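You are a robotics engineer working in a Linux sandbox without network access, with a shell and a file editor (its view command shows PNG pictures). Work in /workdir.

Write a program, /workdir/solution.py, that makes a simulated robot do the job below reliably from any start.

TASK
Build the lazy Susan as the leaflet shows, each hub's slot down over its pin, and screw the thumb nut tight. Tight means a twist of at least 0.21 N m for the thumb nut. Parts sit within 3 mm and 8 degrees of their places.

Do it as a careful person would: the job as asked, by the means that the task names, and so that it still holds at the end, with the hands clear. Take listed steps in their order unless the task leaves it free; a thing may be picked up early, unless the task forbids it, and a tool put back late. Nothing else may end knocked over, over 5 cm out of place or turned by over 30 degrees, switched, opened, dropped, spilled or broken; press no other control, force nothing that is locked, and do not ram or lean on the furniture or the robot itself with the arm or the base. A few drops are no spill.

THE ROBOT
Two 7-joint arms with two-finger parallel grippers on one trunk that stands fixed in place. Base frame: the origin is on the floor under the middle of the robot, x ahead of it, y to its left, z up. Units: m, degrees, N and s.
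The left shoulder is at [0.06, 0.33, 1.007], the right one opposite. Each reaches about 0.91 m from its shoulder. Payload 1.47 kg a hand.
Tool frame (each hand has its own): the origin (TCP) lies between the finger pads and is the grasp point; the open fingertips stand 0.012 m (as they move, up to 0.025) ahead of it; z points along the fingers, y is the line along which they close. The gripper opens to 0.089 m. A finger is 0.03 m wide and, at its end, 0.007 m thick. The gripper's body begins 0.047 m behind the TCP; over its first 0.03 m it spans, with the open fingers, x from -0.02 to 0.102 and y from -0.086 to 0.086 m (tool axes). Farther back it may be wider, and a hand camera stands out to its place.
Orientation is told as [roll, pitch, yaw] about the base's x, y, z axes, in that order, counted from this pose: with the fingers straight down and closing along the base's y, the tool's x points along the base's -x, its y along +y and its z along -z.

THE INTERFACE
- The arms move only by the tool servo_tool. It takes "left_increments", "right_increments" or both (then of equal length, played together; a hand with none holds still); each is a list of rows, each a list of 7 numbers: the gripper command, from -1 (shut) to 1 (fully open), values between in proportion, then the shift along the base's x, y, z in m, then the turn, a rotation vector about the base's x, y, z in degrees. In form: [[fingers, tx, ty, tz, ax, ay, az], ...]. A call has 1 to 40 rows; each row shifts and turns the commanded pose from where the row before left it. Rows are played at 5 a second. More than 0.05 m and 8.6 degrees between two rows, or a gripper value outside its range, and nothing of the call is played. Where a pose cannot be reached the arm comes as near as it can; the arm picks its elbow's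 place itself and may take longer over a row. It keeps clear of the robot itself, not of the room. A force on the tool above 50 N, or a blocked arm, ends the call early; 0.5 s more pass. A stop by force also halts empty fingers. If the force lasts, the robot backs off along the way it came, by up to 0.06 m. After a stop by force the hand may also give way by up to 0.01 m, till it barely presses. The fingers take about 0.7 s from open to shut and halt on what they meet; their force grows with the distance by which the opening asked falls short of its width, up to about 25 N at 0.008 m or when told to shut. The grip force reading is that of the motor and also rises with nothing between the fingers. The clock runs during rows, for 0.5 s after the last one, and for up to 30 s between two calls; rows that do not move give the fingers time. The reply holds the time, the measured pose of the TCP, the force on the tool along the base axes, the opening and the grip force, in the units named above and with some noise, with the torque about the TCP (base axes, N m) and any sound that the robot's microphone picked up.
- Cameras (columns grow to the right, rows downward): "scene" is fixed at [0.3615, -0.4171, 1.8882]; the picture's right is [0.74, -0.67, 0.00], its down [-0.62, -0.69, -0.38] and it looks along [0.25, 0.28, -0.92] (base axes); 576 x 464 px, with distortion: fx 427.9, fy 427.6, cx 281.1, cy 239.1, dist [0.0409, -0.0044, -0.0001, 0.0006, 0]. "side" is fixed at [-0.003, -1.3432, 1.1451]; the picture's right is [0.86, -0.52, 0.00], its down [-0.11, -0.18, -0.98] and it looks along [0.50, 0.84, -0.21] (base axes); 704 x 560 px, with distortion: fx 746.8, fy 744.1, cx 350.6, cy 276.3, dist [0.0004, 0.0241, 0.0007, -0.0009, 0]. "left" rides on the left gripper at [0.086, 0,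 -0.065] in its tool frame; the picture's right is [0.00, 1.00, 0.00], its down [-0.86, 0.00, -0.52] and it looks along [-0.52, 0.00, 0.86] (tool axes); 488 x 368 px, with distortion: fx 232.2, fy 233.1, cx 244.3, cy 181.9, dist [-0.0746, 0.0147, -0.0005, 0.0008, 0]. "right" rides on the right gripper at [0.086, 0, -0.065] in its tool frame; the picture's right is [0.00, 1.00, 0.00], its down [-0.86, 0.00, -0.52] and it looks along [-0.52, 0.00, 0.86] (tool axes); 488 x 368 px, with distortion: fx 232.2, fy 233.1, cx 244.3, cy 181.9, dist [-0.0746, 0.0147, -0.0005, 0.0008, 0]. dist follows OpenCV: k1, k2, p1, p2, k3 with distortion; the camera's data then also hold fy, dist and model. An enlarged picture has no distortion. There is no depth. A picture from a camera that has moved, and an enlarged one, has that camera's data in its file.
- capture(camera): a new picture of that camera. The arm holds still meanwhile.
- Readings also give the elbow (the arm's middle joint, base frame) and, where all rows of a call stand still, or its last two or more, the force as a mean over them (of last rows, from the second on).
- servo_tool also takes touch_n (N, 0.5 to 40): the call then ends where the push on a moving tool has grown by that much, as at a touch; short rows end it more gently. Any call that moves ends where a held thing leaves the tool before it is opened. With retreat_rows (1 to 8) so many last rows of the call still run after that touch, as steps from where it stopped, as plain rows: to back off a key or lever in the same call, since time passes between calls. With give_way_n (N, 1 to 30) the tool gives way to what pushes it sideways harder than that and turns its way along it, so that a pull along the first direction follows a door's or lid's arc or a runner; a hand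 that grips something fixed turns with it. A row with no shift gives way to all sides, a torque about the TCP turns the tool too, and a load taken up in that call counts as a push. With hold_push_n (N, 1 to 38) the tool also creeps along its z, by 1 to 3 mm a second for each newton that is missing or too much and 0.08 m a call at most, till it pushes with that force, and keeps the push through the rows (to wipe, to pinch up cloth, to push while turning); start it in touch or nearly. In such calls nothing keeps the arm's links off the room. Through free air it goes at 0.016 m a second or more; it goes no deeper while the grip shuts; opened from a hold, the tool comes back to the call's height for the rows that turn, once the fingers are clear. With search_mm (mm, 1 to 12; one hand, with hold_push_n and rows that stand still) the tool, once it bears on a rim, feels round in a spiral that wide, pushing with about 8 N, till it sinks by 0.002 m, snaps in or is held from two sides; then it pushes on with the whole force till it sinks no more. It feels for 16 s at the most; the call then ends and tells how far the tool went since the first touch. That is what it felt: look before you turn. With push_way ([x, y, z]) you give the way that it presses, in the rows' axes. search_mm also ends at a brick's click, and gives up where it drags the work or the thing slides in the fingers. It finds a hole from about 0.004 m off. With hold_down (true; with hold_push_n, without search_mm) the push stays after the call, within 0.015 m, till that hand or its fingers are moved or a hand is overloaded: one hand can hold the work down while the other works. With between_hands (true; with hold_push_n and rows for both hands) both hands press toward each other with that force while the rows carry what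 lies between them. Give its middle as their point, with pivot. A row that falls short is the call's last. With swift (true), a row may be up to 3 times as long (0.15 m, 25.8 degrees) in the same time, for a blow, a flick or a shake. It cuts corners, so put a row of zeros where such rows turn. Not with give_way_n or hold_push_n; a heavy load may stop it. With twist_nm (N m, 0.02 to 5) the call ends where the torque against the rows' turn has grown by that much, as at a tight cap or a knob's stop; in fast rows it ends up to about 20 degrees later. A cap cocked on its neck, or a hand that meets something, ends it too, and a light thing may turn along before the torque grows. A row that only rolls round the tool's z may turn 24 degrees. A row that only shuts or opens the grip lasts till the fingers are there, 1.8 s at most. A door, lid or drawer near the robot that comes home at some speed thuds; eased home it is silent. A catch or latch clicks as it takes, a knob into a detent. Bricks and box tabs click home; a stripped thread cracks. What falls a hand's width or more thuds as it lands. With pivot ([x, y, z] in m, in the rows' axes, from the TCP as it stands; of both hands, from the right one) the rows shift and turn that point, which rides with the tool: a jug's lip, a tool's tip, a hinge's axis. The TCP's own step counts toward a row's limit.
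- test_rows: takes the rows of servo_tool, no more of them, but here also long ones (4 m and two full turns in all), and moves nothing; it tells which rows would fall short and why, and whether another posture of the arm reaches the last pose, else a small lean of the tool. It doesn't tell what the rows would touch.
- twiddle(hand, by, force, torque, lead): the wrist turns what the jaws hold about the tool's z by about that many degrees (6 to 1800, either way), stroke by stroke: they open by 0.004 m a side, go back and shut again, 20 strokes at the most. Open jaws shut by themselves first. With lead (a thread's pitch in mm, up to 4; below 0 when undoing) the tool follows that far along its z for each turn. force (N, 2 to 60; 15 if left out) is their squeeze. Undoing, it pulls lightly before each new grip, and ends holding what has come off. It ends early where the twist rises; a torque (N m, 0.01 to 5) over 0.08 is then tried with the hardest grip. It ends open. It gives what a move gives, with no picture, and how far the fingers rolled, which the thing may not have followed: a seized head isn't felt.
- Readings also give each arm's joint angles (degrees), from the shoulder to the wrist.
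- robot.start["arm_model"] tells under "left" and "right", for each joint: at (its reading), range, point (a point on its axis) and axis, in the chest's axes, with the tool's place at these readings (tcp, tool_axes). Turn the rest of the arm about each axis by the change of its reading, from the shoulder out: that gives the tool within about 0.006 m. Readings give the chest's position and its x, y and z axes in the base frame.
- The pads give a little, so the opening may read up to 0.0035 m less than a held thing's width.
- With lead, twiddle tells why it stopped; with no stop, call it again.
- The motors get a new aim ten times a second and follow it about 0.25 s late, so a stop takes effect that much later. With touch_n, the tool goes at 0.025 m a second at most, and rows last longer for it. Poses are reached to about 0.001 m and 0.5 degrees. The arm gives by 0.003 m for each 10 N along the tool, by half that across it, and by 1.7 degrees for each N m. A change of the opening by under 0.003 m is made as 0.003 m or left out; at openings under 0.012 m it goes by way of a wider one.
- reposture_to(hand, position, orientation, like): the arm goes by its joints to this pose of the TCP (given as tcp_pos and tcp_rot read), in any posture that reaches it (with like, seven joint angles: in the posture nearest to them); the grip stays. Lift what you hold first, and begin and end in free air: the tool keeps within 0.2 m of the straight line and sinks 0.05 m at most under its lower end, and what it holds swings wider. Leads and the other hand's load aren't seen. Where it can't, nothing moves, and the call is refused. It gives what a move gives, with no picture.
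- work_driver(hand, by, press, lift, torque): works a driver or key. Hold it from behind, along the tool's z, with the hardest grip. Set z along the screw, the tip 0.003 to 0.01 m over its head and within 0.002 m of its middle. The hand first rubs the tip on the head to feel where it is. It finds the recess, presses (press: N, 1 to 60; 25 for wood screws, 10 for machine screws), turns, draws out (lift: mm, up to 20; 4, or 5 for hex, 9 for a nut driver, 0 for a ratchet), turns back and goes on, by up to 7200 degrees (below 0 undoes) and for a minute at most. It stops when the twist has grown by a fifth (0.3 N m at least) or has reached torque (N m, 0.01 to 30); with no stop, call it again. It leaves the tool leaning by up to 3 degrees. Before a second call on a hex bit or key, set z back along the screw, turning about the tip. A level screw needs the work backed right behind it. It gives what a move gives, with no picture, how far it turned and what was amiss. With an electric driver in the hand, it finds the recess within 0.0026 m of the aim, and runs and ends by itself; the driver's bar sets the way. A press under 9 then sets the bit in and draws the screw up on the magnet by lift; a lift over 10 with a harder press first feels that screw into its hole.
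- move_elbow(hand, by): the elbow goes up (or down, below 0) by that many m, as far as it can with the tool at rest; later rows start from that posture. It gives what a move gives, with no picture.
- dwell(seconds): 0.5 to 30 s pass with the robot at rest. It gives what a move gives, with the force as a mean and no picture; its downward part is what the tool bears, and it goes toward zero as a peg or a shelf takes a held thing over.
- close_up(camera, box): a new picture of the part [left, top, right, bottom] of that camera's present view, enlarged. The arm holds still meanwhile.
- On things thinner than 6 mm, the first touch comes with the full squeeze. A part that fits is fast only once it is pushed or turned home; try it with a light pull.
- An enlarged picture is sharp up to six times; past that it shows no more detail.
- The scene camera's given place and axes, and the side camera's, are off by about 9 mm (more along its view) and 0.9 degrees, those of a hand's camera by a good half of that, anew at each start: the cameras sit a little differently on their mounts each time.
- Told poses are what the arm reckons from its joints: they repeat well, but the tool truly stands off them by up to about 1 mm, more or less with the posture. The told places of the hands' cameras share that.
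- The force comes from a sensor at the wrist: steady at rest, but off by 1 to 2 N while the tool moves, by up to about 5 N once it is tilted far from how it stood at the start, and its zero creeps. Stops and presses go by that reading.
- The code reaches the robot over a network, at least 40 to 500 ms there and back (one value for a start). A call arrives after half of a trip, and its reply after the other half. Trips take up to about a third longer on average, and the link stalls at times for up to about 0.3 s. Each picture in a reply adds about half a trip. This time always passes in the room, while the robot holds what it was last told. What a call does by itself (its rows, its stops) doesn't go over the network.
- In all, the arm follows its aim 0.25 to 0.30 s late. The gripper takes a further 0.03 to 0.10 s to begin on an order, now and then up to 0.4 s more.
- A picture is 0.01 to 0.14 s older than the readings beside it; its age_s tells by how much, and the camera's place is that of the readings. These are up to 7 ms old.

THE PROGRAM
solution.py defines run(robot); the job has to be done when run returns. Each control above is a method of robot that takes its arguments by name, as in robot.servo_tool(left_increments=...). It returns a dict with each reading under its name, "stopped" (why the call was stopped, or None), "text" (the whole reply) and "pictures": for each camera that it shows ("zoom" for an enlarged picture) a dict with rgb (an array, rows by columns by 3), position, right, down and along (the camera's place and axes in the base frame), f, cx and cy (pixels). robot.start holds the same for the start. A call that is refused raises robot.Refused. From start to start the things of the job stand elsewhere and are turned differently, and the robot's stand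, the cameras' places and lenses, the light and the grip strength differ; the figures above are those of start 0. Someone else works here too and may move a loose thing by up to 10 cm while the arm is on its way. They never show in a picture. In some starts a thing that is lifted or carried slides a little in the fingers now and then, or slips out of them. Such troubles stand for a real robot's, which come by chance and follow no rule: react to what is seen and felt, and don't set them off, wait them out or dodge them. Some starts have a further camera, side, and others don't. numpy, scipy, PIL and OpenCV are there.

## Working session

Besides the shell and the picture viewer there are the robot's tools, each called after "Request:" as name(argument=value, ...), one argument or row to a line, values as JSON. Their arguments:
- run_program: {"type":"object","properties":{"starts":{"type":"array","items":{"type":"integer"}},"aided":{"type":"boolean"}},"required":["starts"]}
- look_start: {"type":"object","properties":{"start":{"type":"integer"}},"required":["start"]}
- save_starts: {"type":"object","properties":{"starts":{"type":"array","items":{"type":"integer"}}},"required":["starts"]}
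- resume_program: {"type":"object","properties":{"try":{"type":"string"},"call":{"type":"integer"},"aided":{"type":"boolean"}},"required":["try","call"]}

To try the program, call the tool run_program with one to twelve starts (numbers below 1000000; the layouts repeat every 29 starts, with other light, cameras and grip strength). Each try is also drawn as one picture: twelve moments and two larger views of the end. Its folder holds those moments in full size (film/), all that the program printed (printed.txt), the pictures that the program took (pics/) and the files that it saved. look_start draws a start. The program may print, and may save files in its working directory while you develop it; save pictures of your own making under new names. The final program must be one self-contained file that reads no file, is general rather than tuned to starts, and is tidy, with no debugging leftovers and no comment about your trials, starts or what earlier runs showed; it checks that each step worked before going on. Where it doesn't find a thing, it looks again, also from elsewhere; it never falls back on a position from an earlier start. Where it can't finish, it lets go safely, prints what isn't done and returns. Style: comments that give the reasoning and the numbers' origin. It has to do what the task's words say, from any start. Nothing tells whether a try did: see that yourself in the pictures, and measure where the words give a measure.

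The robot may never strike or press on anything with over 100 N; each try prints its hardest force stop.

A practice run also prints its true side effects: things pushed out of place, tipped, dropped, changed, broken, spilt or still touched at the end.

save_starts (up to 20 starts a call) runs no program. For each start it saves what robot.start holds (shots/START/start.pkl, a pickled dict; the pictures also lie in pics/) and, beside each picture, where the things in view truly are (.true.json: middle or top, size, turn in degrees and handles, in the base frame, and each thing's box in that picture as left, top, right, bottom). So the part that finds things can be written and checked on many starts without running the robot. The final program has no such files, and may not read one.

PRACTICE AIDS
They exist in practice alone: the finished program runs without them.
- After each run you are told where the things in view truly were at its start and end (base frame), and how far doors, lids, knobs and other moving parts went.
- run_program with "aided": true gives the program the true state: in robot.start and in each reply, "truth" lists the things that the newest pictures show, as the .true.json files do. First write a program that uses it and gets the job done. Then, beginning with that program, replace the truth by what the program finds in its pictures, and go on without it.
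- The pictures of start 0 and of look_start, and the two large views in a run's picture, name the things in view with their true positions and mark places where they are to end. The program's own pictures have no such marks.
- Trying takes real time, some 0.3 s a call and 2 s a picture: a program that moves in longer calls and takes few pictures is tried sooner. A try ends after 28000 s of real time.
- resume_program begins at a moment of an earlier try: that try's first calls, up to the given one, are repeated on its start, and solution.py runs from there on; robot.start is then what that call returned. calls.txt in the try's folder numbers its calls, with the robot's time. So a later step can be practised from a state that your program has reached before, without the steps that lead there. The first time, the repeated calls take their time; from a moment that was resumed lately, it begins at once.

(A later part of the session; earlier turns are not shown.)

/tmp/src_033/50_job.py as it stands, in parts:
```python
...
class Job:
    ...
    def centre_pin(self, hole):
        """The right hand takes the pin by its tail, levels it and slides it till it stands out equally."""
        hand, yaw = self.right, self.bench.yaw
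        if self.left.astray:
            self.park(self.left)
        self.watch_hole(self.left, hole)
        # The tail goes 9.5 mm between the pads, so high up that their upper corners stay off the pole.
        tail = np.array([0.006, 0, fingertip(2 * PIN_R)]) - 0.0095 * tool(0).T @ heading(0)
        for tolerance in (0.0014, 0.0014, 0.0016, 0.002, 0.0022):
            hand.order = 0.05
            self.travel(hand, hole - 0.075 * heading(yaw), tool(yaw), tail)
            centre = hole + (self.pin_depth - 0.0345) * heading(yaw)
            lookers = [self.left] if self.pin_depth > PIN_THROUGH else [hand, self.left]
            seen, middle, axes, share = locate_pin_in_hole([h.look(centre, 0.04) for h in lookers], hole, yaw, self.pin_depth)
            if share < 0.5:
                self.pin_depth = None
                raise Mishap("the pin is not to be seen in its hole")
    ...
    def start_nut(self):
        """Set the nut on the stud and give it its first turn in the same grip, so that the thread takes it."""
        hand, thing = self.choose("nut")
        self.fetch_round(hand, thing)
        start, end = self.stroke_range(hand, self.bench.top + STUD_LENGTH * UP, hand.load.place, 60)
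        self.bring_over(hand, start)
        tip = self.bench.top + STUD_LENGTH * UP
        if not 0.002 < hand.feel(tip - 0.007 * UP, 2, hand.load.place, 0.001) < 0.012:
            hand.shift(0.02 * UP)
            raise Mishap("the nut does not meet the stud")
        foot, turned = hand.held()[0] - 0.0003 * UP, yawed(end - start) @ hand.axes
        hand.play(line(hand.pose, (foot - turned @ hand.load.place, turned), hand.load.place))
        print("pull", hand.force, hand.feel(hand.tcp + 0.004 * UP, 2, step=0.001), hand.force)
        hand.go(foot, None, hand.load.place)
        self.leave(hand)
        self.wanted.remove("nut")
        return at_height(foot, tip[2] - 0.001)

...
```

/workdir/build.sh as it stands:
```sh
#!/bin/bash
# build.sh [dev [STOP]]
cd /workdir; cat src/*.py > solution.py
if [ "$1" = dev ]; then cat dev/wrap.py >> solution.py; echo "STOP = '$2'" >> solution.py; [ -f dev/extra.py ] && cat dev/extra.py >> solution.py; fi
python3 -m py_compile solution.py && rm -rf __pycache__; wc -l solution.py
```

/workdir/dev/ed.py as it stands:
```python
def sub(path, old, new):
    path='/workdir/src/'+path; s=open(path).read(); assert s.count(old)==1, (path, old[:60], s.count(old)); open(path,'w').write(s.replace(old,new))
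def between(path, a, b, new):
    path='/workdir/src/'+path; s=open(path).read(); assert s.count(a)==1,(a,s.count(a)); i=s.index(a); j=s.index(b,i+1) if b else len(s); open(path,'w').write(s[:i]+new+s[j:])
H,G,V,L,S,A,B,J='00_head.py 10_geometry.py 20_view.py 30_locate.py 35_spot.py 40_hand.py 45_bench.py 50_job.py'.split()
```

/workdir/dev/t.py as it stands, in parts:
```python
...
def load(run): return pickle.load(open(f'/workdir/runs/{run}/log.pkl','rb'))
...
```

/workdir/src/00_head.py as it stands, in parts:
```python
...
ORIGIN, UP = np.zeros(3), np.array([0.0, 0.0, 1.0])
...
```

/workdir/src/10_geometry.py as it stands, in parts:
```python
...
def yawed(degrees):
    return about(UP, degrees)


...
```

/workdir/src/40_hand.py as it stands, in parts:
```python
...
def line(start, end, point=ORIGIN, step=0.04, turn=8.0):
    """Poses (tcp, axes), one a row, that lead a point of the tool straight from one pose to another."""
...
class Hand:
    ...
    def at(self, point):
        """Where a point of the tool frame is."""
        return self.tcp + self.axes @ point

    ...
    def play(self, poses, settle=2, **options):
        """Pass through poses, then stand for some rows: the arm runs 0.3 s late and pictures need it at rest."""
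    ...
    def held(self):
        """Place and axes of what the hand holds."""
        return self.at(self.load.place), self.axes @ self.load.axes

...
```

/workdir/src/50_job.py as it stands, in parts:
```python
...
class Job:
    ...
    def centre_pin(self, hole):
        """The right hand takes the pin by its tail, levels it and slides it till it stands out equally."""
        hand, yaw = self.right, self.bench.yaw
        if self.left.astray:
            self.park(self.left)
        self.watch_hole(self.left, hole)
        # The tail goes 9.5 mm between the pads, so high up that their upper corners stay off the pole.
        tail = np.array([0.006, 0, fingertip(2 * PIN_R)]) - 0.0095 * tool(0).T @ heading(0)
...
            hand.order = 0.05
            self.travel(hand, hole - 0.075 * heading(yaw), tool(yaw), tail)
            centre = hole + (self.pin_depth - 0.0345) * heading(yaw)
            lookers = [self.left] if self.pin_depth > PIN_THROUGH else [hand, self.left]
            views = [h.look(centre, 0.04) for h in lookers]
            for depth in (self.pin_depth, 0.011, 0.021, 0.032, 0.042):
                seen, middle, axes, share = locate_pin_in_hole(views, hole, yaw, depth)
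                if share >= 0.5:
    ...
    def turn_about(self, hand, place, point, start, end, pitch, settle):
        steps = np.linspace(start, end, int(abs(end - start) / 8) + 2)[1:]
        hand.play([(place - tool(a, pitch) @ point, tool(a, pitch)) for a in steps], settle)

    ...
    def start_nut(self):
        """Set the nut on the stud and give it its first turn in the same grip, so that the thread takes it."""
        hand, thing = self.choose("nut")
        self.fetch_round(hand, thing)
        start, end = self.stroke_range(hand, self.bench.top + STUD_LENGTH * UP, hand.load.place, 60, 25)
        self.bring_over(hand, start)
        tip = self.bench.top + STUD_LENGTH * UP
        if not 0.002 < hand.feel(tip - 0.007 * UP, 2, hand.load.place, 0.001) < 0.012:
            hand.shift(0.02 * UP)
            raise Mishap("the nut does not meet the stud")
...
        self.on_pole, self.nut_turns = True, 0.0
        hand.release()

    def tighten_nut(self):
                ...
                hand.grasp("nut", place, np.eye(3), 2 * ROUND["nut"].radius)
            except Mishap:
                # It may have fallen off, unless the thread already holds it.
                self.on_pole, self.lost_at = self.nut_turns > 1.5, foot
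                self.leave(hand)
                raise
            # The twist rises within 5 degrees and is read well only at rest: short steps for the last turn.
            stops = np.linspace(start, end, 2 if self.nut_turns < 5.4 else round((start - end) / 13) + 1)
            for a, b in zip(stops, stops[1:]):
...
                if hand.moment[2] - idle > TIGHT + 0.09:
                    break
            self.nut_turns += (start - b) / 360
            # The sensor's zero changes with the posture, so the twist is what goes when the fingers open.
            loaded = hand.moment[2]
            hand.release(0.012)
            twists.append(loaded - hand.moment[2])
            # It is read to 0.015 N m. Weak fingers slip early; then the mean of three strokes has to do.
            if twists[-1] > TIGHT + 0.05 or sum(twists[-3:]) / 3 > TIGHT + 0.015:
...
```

```bash
cd /workdir/dev && rm -f extra.py nutprobe.py && python3 - <<'E'
from ed import *
sub(J,'''        foot, turned = hand.held()[0] - 0.0003 * UP, yawed(end - start) @ hand.axes
        hand.play(line(hand.pose, (foot - turned @ hand.load.place, turned), hand.load.place))
''','''        # With the wrist nearly straight, the elbow swings twice as far as the hand. Done fast, that
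        # jolts the pole, and the pins slide in their holes.
        foot, turned = hand.held()[0] - 0.0008 * UP, yawed(end - start) @ hand.axes
        hand.play(line(hand.pose, (foot - turned @ hand.load.place, turned), hand.load.place, turn=1.5))
''')
sub(J,'''            for a, b in zip(stops, stops[1:]):
                self.turn_about(hand, hand.at(point), point, a, b, pitch, 4)
''','''            for a, b in zip(stops, stops[1:]):
                # A dip of 1 mm presses with some 5 N. A pull would unload the base, which then turns along.
                self.turn_about(hand, hand.at(point) - 0.001 * (a == start) * UP, point, a, b, pitch, 4)
''')
sub(J,'for tolerance in (0.0014, 0.0014, 0.0016, 0.002, 0.0022):','for tolerance in (0.001, 0.001, 0.0013, 0.0018, 0.0022):')
E
```

```text
(no output)
```

```bash
cd /workdir && ./build.sh dev ""
```

```text
2141 solution.py
```

Request:
run_program(
  starts=[110,105,112,113],
  aided=true,
)

```text
start 110: the program ran to its end; ended at 991 s after 508 calls; force stops 0; side effects: none; picture: runs/055_start110/film.png
truly, at the start (base frame, m): carousel base middle [0.728, -0.105, 0.761], turned -85.0 degrees; carousel pole middle [0.565, -0.06, 0.759], turned -4.0 degrees; shelf pin middle [0.739, 0.071, 0.757], turned -93.0 degrees; shelf hub middle [0.572, 0.134, 0.751], turned -97.0 degrees; bearing ring middle [0.558, 0.205, 0.744], turned -88.0 degrees; carousel shelf middle [0.754, 0.232, 0.755], turned -90.0 degrees; shelf collar middle [0.563, 0.288, 0.747], turned -53.0 degrees; shelf pin middle [0.693, -0.268, 0.757], turned -86.0 degrees; shelf hub middle [0.572, -0.335, 0.751], turned -103.0 degrees; bearing ring middle [0.549, -0.407, 0.744], turned -86.0 degrees; carousel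 shelf middle [0.75, -0.433, 0.755], turned -90.0 degrees; shelf collar middle [0.575, -0.472, 0.747], turned -109.0 degrees; pivot plate middle [0.57, 0.387, 0.746], turned -76.0 degrees; thumb nut middle [0.607, -0.602, 0.747], turned -104.0 degrees; pin rest middle [0.693, -0.267, 0.748], turned -86.0 degrees; pole rest middle [0.566, -0.06, 0.749], turned -94.0 degrees
truly, at the end (base frame, m): carousel base middle [0.728, -0.105, 0.761], turned -85.0 degrees; carousel pole middle [0.728, -0.105, 0.892], turned 93.0 degrees; shelf pin middle [0.727, -0.104, 0.916], turned -90.0 degrees; shelf hub middle [0.727, -0.104, 0.922], turned -90.0 degrees; bearing ring middle [0.727, -0.105, 0.937], turned -110.0 degrees; carousel shelf middle [0.727, -0.105, 0.956], turned -117.0 degrees; shelf collar middle [0.727, -0.104, 0.978], turned -86.0 degrees; shelf pin middle [0.727, -0.105, 0.801], turned -89.0 degrees; shelf hub middle [0.728, -0.105, 0.807], turned -89.0 degrees; bearing ring middle [0.728, -0.104, 0.822], turned -61.0 degrees; carousel shelf middle [0.728, -0.104, 0.841], turned -65.0 degrees; shelf collar middle [0.728, -0.104, 0.863], turned -77.0 degrees; pivot plate middle [0.727, -0.104, 1.013], turned -117.0 degrees; thumb nut middle [0.728, -0.105, 1.026], turned -56.0 degrees; pin rest middle [0.693, -0.267, 0.748], turned -86.0 degrees; pin rest middle [0.739, 0.071, 0.748], turned -92.0 degrees
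[505 t980] The thumb nut took 0.35 N m.
[505 t980] The lazy Susan is built.
calls 508 time 991 cpu 89

start 105: the program ran to its end; ended at 273 s after 148 calls; force stops 0; side effects: carousel pole is still touched; picture: runs/055_start105/film.png
truly, at the start (base frame, m): carousel base middle [0.782, -0.096, 0.761], turned -81.0 degrees; carousel pole middle [0.564, -0.07, 0.759], turned 0.0 degrees; shelf pin middle [0.716, 0.077, 0.757], turned -99.0 degrees; shelf hub middle [0.588, 0.128, 0.751], turned -91.0 degrees; bearing ring middle [0.585, 0.213, 0.744], turned -81.0 degrees; carousel shelf middle [0.77, 0.243, 0.755], turned -89.0 degrees; shelf collar middle [0.566, 0.276, 0.747], turned -90.0 degrees; shelf pin middle [0.641, -0.312, 0.757], turned -81.0 degrees; shelf hub middle [0.57, -0.31, 0.751], turned -110.0 degrees; bearing ring middle [0.573, -0.396, 0.744], turned -91.0 degrees; carousel shelf middle [0.849, -0.436, 0.755], turned -95.0 degrees; shelf collar middle [0.67, -0.397, 0.747], turned -113.0 degrees; pivot plate middle [0.586, 0.338, 0.746], turned -94.0 degrees; thumb nut middle [0.584, -0.54, 0.747], turned -115.0 degrees; pole rest middle [0.565, -0.069, 0.749], turned -90.0 degrees; pin rest middle [0.641, -0.311, 0.748], turned -81.0 degrees
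truly, at the end (base frame, m): carousel base middle [0.713, -0.137, 0.761], turned -81.0 degrees; carousel pole middle [0.738, -0.106, 0.874], turned 115.0 degrees; shelf pin middle [0.716, 0.077, 0.757], turned -99.0 degrees; shelf hub middle [0.588, 0.128, 0.751], turned -91.0 degrees; bearing ring middle [0.585, 0.213, 0.744], turned -81.0 degrees; carousel shelf middle [0.77, 0.243, 0.755], turned -89.0 degrees; shelf collar middle [0.566, 0.276, 0.747], turned -90.0 degrees; shelf pin middle [0.641, -0.312, 0.757], turned -81.0 degrees; shelf hub middle [0.57, -0.31, 0.751], turned -110.0 degrees; bearing ring middle [0.573, -0.396, 0.744], turned -91.0 degrees; carousel shelf middle [0.849, -0.436, 0.755], turned -95.0 degrees; shelf collar middle [0.67, -0.397, 0.747], turned -113.0 degrees; pivot plate middle [0.586, 0.338, 0.746], turned -94.0 degrees; thumb nut middle [0.584, -0.54, 0.747], turned -115.0 degrees; pole rest middle [0.565, -0.069, 0.749], turned -90.0 degrees; pin rest middle [0.716, 0.078, 0.748], turned -99.0 degrees
[46 t118] stand the pole in the base: the tang and the socket are not to be seen
[55 t133] stand the pole in the base: the right arm does not reach [ 0.69 -0.07  0.95]
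[64 t146] stand the pole in the base: the right arm does not reach [ 0.57 -0.07  0.81]
[73 t159] stand the pole in the base: the right arm does not reach [ 0.57 -0.07  0.81]
[82 t172] stand the pole in the base: the right arm does not reach [ 0.57 -0.07  0.81]
[91 t186] stand the pole in the base: the right arm does not reach [ 0.57 -0.07  0.81]
[100 t200] stand the pole in the base: the right arm does not reach [ 0.57 -0.07  0.81]
[109 t213] stand the pole in the base: the right arm does not reach [ 0.57 -0.07  0.81]
[118 t226] stand the pole in the base: the right arm does not reach [ 0.57 -0.07  0.81]
[127 t239] stand the pole in the base: the right arm does not reach [ 0.57 -0.07  0.81]
[127 t239] Stopped: ten attempts failed. Not done: stand the pole in the base, fit the lower pin, fit the lower hub, fit the lower ring, fit the lower shelf, fit the lower collar, fit the upper pin, fit the upper hub, fit the upper ring, fit the upper shelf, fit the upper collar, fit the pivot plate, screw the thumb nut tight.
[148 t272] The hands are not parked: the right arm does not reach [ 0.74 -0.16  0.94]
calls 148 time 272 cpu 27

start 112: the program ran to its end; ended at 935 s after 499 calls; force stops 0; side effects: none; picture: runs/055_start112/film.png
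truly, at the start (base frame, m): carousel base middle [0.729, -0.099, 0.761], turned -91.0 degrees; carousel pole middle [0.563, -0.125, 0.759], turned 1.0 degrees; shelf pin middle [0.734, 0.068, 0.757], turned -104.0 degrees; shelf hub middle [0.573, 0.109, 0.751], turned -90.0 degrees; bearing ring middle [0.584, 0.179, 0.744], turned -87.0 degrees; carousel shelf middle [0.764, 0.237, 0.755], turned -90.0 degrees; shelf collar middle [0.552, 0.25, 0.747], turned -89.0 degrees; shelf pin middle [0.638, -0.251, 0.757], turned -92.0 degrees; shelf hub middle [0.6, -0.324, 0.751], turned -114.0 degrees; bearing ring middle [0.557, -0.411, 0.744], turned -85.0 degrees; carousel shelf middle [0.843, -0.418, 0.755], turned -103.0 degrees; shelf collar middle [0.64, -0.404, 0.747], turned -110.0 degrees; pivot plate middle [0.568, 0.361, 0.746], turned -107.0 degrees; thumb nut middle [0.553, -0.552, 0.747], turned -125.0 degrees; pole rest middle [0.564, -0.125, 0.749], turned -89.0 degrees; pin rest middle [0.638, -0.251, 0.748], turned -92.0 degrees
truly, at the end (base frame, m): carousel base middle [0.729, -0.099, 0.761], turned -91.0 degrees; carousel pole middle [0.729, -0.099, 0.892], turned 87.0 degrees; shelf pin middle [0.729, -0.099, 0.801], turned -94.0 degrees; shelf hub middle [0.729, -0.099, 0.807], turned -94.0 degrees; bearing ring middle [0.729, -0.099, 0.822], turned -106.0 degrees; carousel shelf middle [0.729, -0.099, 0.841], turned -117.0 degrees; shelf collar middle [0.728, -0.098, 0.978], turned -115.0 degrees; shelf pin middle [0.729, -0.098, 0.916], turned -94.0 degrees; shelf hub middle [0.729, -0.099, 0.922], turned -94.0 degrees; bearing ring middle [0.729, -0.099, 0.937], turned -59.0 degrees; carousel shelf middle [0.728, -0.099, 0.956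], turned -79.0 degrees; shelf collar middle [0.729, -0.099, 0.863], turned -87.0 degrees; pivot plate middle [0.728, -0.098, 1.013], turned -153.0 degrees; thumb nut middle [0.729, -0.099, 1.026], turned -84.0 degrees; pin rest middle [0.638, -0.252, 0.748], turned -91.0 degrees; pin rest middle [0.734, 0.068, 0.748], turned -104.0 degrees
[497 t929] The thumb nut took 0.36 N m.
[497 t929] The lazy Susan is built.
calls 499 time 935 cpu 87

start 113: the program ran to its end; ended at 1028 s after 555 calls; force stops 0; side effects: none; picture: runs/055_start113/film.png
truly, at the start (base frame, m): carousel base middle [0.741, -0.1, 0.761], turned -90.0 degrees; carousel pole middle [0.555, -0.08, 0.759], turned 2.0 degrees; shelf pin middle [0.621, 0.046, 0.757], turned -100.0 degrees; shelf hub middle [0.562, 0.11, 0.751], turned -88.0 degrees; bearing ring middle [0.607, 0.215, 0.744], turned -85.0 degrees; carousel shelf middle [0.799, 0.233, 0.755], turned -95.0 degrees; shelf collar middle [0.55, 0.217, 0.747], turned -86.0 degrees; shelf pin middle [0.595, -0.256, 0.757], turned -103.0 degrees; shelf hub middle [0.644, -0.371, 0.751], turned -114.0 degrees; bearing ring middle [0.555, -0.324, 0.744], turned -98.0 degrees; carousel shelf middle [0.831, -0.43, 0.755], turned -85.0 degrees; shelf collar middle [0.578, -0.477, 0.747], turned -127.0 degrees; pivot plate middle [0.61, 0.362, 0.746], turned -103.0 degrees; thumb nut middle [0.599, -0.556, 0.747], turned -116.0 degrees; pole rest middle [0.556, -0.079, 0.749], turned -88.0 degrees; pin rest middle [0.595, -0.256, 0.748], turned -103.0 degrees
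truly, at the end (base frame, m): carousel base middle [0.74, -0.099, 0.761], turned -91.0 degrees; carousel pole middle [0.74, -0.099, 0.892], turned 87.0 degrees; shelf pin middle [0.739, -0.099, 0.801], turned -94.0 degrees; shelf hub middle [0.74, -0.099, 0.807], turned -95.0 degrees; bearing ring middle [0.741, -0.099, 0.937], turned -126.0 degrees; carousel shelf middle [0.74, -0.099, 0.841], turned -124.0 degrees; shelf collar middle [0.74, -0.099, 0.863], turned -114.0 degrees; shelf pin middle [0.74, -0.099, 0.916], turned -93.0 degrees; shelf hub middle [0.74, -0.099, 0.922], turned -95.0 degrees; bearing ring middle [0.74, -0.099, 0.822], turned -85.0 degrees; carousel shelf middle [0.739, -0.099, 0.956], turned -62.0 degrees; shelf collar middle [0.74, -0.099, 0.978], turned -109.0 degrees; pivot plate middle [0.74, -0.098, 1.013], turned -153.0 degrees; thumb nut middle [0.74, -0.099, 1.026], turned -83.0 degrees; pin rest middle [0.595, -0.256, 0.748], turned -103.0 degrees; pin rest middle [0.621, 0.047, 0.748], turned -100.0 degrees
[158 t283] fit the lower shelf: the shelf slipped out of the fingers
[290 t502] fit the upper ring: the ring slipped out of the fingers
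[553 t1022] The thumb nut took 0.32 N m.
[553 t1022] The lazy Susan is built.
calls 555 time 1028 cpu 99
```

```bash
cd /workdir; ls; wc -l src/*.py; cat build.sh; cat dev/n.sh; dev/n.sh 055_start105 30 75 260
```

```text
build.sh
dev
mk.sh
mont.py
pics
runs
shots
solution.py
src
start0
    74 src/00_head.py
    98 src/10_geometry.py
   175 src/20_view.py
   308 src/30_locate.py
   140 src/35_spot.py
   219 src/40_hand.py
   203 src/45_bench.py
   820 src/50_job.py
  2037 total
#!/bin/bash
# build.sh [dev [STOP]]
cd /workdir; cat src/*.py > solution.py
if [ "$1" = dev ]; then cat dev/wrap.py >> solution.py; echo "STOP = '$2'" >> solution.py; [ -f dev/extra.py ] && cat dev/extra.py >> solution.py; fi
python3 -m py_compile solution.py && rm -rf __pycache__; wc -l solution.py
#!/bin/bash
# n.sh run from to [width] : log lines between two call numbers
awk -v a=$2 -v b=$3 '{ if ($1 ~ /^[0-9]+$/) n=$1; if (n>=a && n<=b) print }' /workdir/runs/$1/log.txt | sed -E 's/serv //; s/\["?(left|right) joints allow[^]]*\]"?\]?//; s/  +/ /g; s/\[ /[/g; s/, /,/g; s/F \[[^]]*\] M [-0-9.]+ //; s/stopped in row/stop/' | cut -c1-${4:-130} | head -60
30 t81 repo r 0 [0.5643 -0.0706 0.9088] az180 o 0.034 [22 40 2 68 8 92 112] 
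31 t83 r 5 [0.59 -0.0717 0.8225] az-179 o 0.034 [22 50 1 65 7 85 111] 
 ~ locate_lying_pole V32 -> ([0.5646 -0.0713 0.759 ] 270.411 [0.8332 0.6524 0.2479])
33 t86 r 3 [0.5822 -0.0699 0.8041] az-179 o 0.034 [22 51 1 68 7 83 111] 
34 t89 r 9 [0.5721 -0.0719 0.7752] az-179 o 0.034 [22 50 1 73 8 78 110] touch 
35 t91 r 3 [0.5722 -0.0719 0.7754] az-179 o 0.0189 [22 50 1 73 8 78 110] 
36 t93 r 5 [0.5719 -0.072 0.8054] az-179 o 0.0189 [22 48 1 72 8 81 111] 
37 t95 r 7 [0.5722 -0.0718 0.9759] az-179 o 0.0189 [22 44 1 51 8 106 114] 
38 t99 r 13 [0.572 -0.0719 0.975 ] az-95 o 0.0189 [27 33 11 70 -23 93 44] 
39 t102 r 13 [0.5723 -0.0727 0.9757] az-10 o 0.0189 [11 9 20 111 -25 46 -34] 
40 t106 r 14 [0.7189 -0.1131 0.9822] az77 o 0.0189 [-30 50 42 88 74 61 -129] 
41 t108 r 4 [0.7784 -0.1134 1.01 ] az77 o 0.0189 [-22 58 39 68 68 62 -117] 
42 t110 r 4 [0.7788 -0.1134 0.9351] az77 o 0.0189 [-21 65 38 66 67 63 -123] 
43 t114 l 13 [0.6656 -0.0764 0.801 ] az-28 o 0.0888 [40 56 -3 101 12 -41 -2] 
44 zoom l base[0.713,-0.137,0.761]y-81t0 pole[0.783,-0.096,0.933]y107t0
45 t118 l 6 [0.7444 0.029 0.8099] az-42 o 0.0888 [4 61 13 90 -44 -34 13] 
46 zoom l pin[0.716,0.077,0.757]y-99t90 pole[0.783,-0.096,0.933]y108t0
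 ~ locate_tang (V44 V46) -> ([0.7841 -0.0973 0.8223] R[-0.1 -0.4 17.6] [0.7903 -0.1012 0.7846] 9.403 0.172)
!! stand the pole in the base: the tang and the socket are not to be seen
47 t122 r 24 [0.7671 -0.1089 0.9361] az93 o 0.0189 [-8 88 38 21 52 88 -119] ['right hand out of reach,approached as far as the arm can: row 4 (row 4: the arm is stretched; short by 0.004 ']
48 t123 r 2 [0.767 -0.1088 0.9359] az93 o 0.0189 [-8 88 38 21 52 88 -120] 
49 t125 move r 0 [0.767 -0.1088 0.9361] az93 o 0.0189 [-9 87 39 23 52 88 -120] ['right hand out of reach,approached as far as the arm can: row 1']
50 t126 r 21 [0.7658 -0.1092 0.9361] az93 o 0.0189 [-9 87 40 23 51 88 -120] ['right hand out of reach,approached as far as the arm can: row 1 (row 1: the arm is stretched; short by 0.003 ']
51 t128 r 2 [0.7658 -0.108 0.9365] az93 o 0.0189 [-9 87 40 23 51 88 -120] 
52 t129 move r 0 [0.7658 -0.1081 0.9364] az93 o 0.0189 [-9 87 40 23 51 88 -120] ['right hand out of reach,approached as far as the arm can: row 1']
53 t130 r 21 [0.7646 -0.1079 0.936 ] az93 o 0.0189 [-9 88 40 22 50 88 -120] ['right hand out of reach,approached as far as the arm can: row 1 (row 1: the arm is stretched; short by 0.003 ']
54 t132 r 2 [0.7646 -0.1079 0.936 ] az93 o 0.0189 [-9 88 40 22 50 88 -120] 
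55 t133 move r 0 [0.7646 -0.108 0.936 ] az93 o 0.0189 [-9 88 40 22 50 88 -120] ['right hand out of reach,approached as far as the arm can: row 1']
!! stand the pole in the base: the right arm does not reach [0.69 -0.07 0.95]
56 t135 r 21 [0.7625 -0.1083 0.9362] az94 o 0.0189 [-9 87 40 23 50 88 -121] ['right hand out of reach,approached as far as the arm can: row 1 (row 1: the arm is stretched; short by 0.011 ']
57 t136 r 2 [0.7625 -0.1082 0.9359] az94 o 0.0189 [-9 87 40 23 50 88 -121] 
58 t138 move r 0 [0.7625 -0.1082 0.936 ] az94 o 0.0189 [-9 87 40 23 50 88 -121] ['right hand out of reach,approached as far as the arm can: row 1']
59 t139 r 21 [0.7612 -0.1075 0.9354] az94 o 0.0189 [-9 88 41 22 49 89 -121] ['right hand out of reach,approached as far as the arm can: row 1 (row 1: the arm is stretched; short by 0.011 ']
60 t141 r 2 [0.7612 -0.1076 0.9354] az94 o 0.0189 [-9 88 41 22 49 89 -121] 
61 t142 move r 0 [0.7612 -0.1076 0.9354] az94 o 0.0189 [-9 88 41 22 49 89 -121] ['right hand out of reach,approached as far as the arm can: row 1']
62 t143 r 21 [0.76 -0.1076 0.9351] az94 o 0.0189 [-9 88 41 22 49 89 -122] ['right hand out of reach,approached as far as the arm can: row 1 (row 1: the arm is stretched; short by 0.011 ']
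63 t145 r 2 [0.7599 -0.1073 0.935 ] az94 o 0.0189 [-9 88 41 22 49 89 -121] 
64 t146 move r 0 [0.76 -0.1075 0.9351] az94 o 0.0189 [-10 87 41 24 49 88 -122] ['right hand out of reach,approached as far as the arm can: row 1']
!! stand the pole in the base: the right arm does not reach [0.57 -0.07 0.81]
65 t148 r 21 [0.7581 -0.1072 0.9349] az95 o 0.0189 [-10 87 41 24 49 89 -122] ['right hand out of reach,approached as far as the arm can: row 1 (row 1: the arm is stretched; short by 0.011 ']
66 t149 r 2 [0.7582 -0.1067 0.9346] az95 o 0.0189 [-9 88 41 22 49 90 -122] 
67 t151 move r 0 [0.7581 -0.1069 0.9349] az95 o 0.0189 [-10 87 41 24 49 89 -122] ['right hand out of reach,approached as far as the arm can: row 1']
68 t152 r 21 [0.757 -0.1067 0.9344] az95 o 0.0189 [-10 88 41 23 49 89 -122] ['right hand out of reach,approached as far as the arm can: row 1 (row 1: the arm is stretched; short by 0.011 ']
69 t154 r 2 [0.7569 -0.1068 0.9344] az95 o 0.0189 [-10 88 41 23 49 89 -122] 
70 t155 move r 0 [0.757 -0.1067 0.9341] az95 o 0.0189 [-10 88 41 23 49 89 -122] ['right hand out of reach,approached as far as the arm can: row 1']
71 t156 r 21 [0.7548 -0.107 0.9336] az96 o 0.0189 [-9 88 41 23 48 90 -122] ['right hand out of reach,approached as far as the arm can: row 1 (row 1: the arm is stretched; short by 0.011 ']
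72 t158 r 2 [0.7548 -0.1071 0.9338] az96 o 0.0189 [-9 88 41 23 48 90 -122] 
73 t159 move r 0 [0.7549 -0.1074 0.934 ] az96 o 0.0189 [-10 87 42 23 48 90 -123] ['right hand out of reach,approached as far as the arm can: row 1']
!! stand the pole in the base: the right arm does not reach [0.57 -0.07 0.81]
74 t161 r 21 [0.7537 -0.1065 0.9336] az96 o 0.0189 [-9 88 42 23 48 90 -123] ['right hand out of reach,approached as far as the arm can: row 1 (row 1: the arm is stretched; short by 0.011 ']
75 t162 r 2 [0.7539 -0.1067 0.9338] az96 o 0.0189 [-9 88 42 23 48 90 -123] 
```

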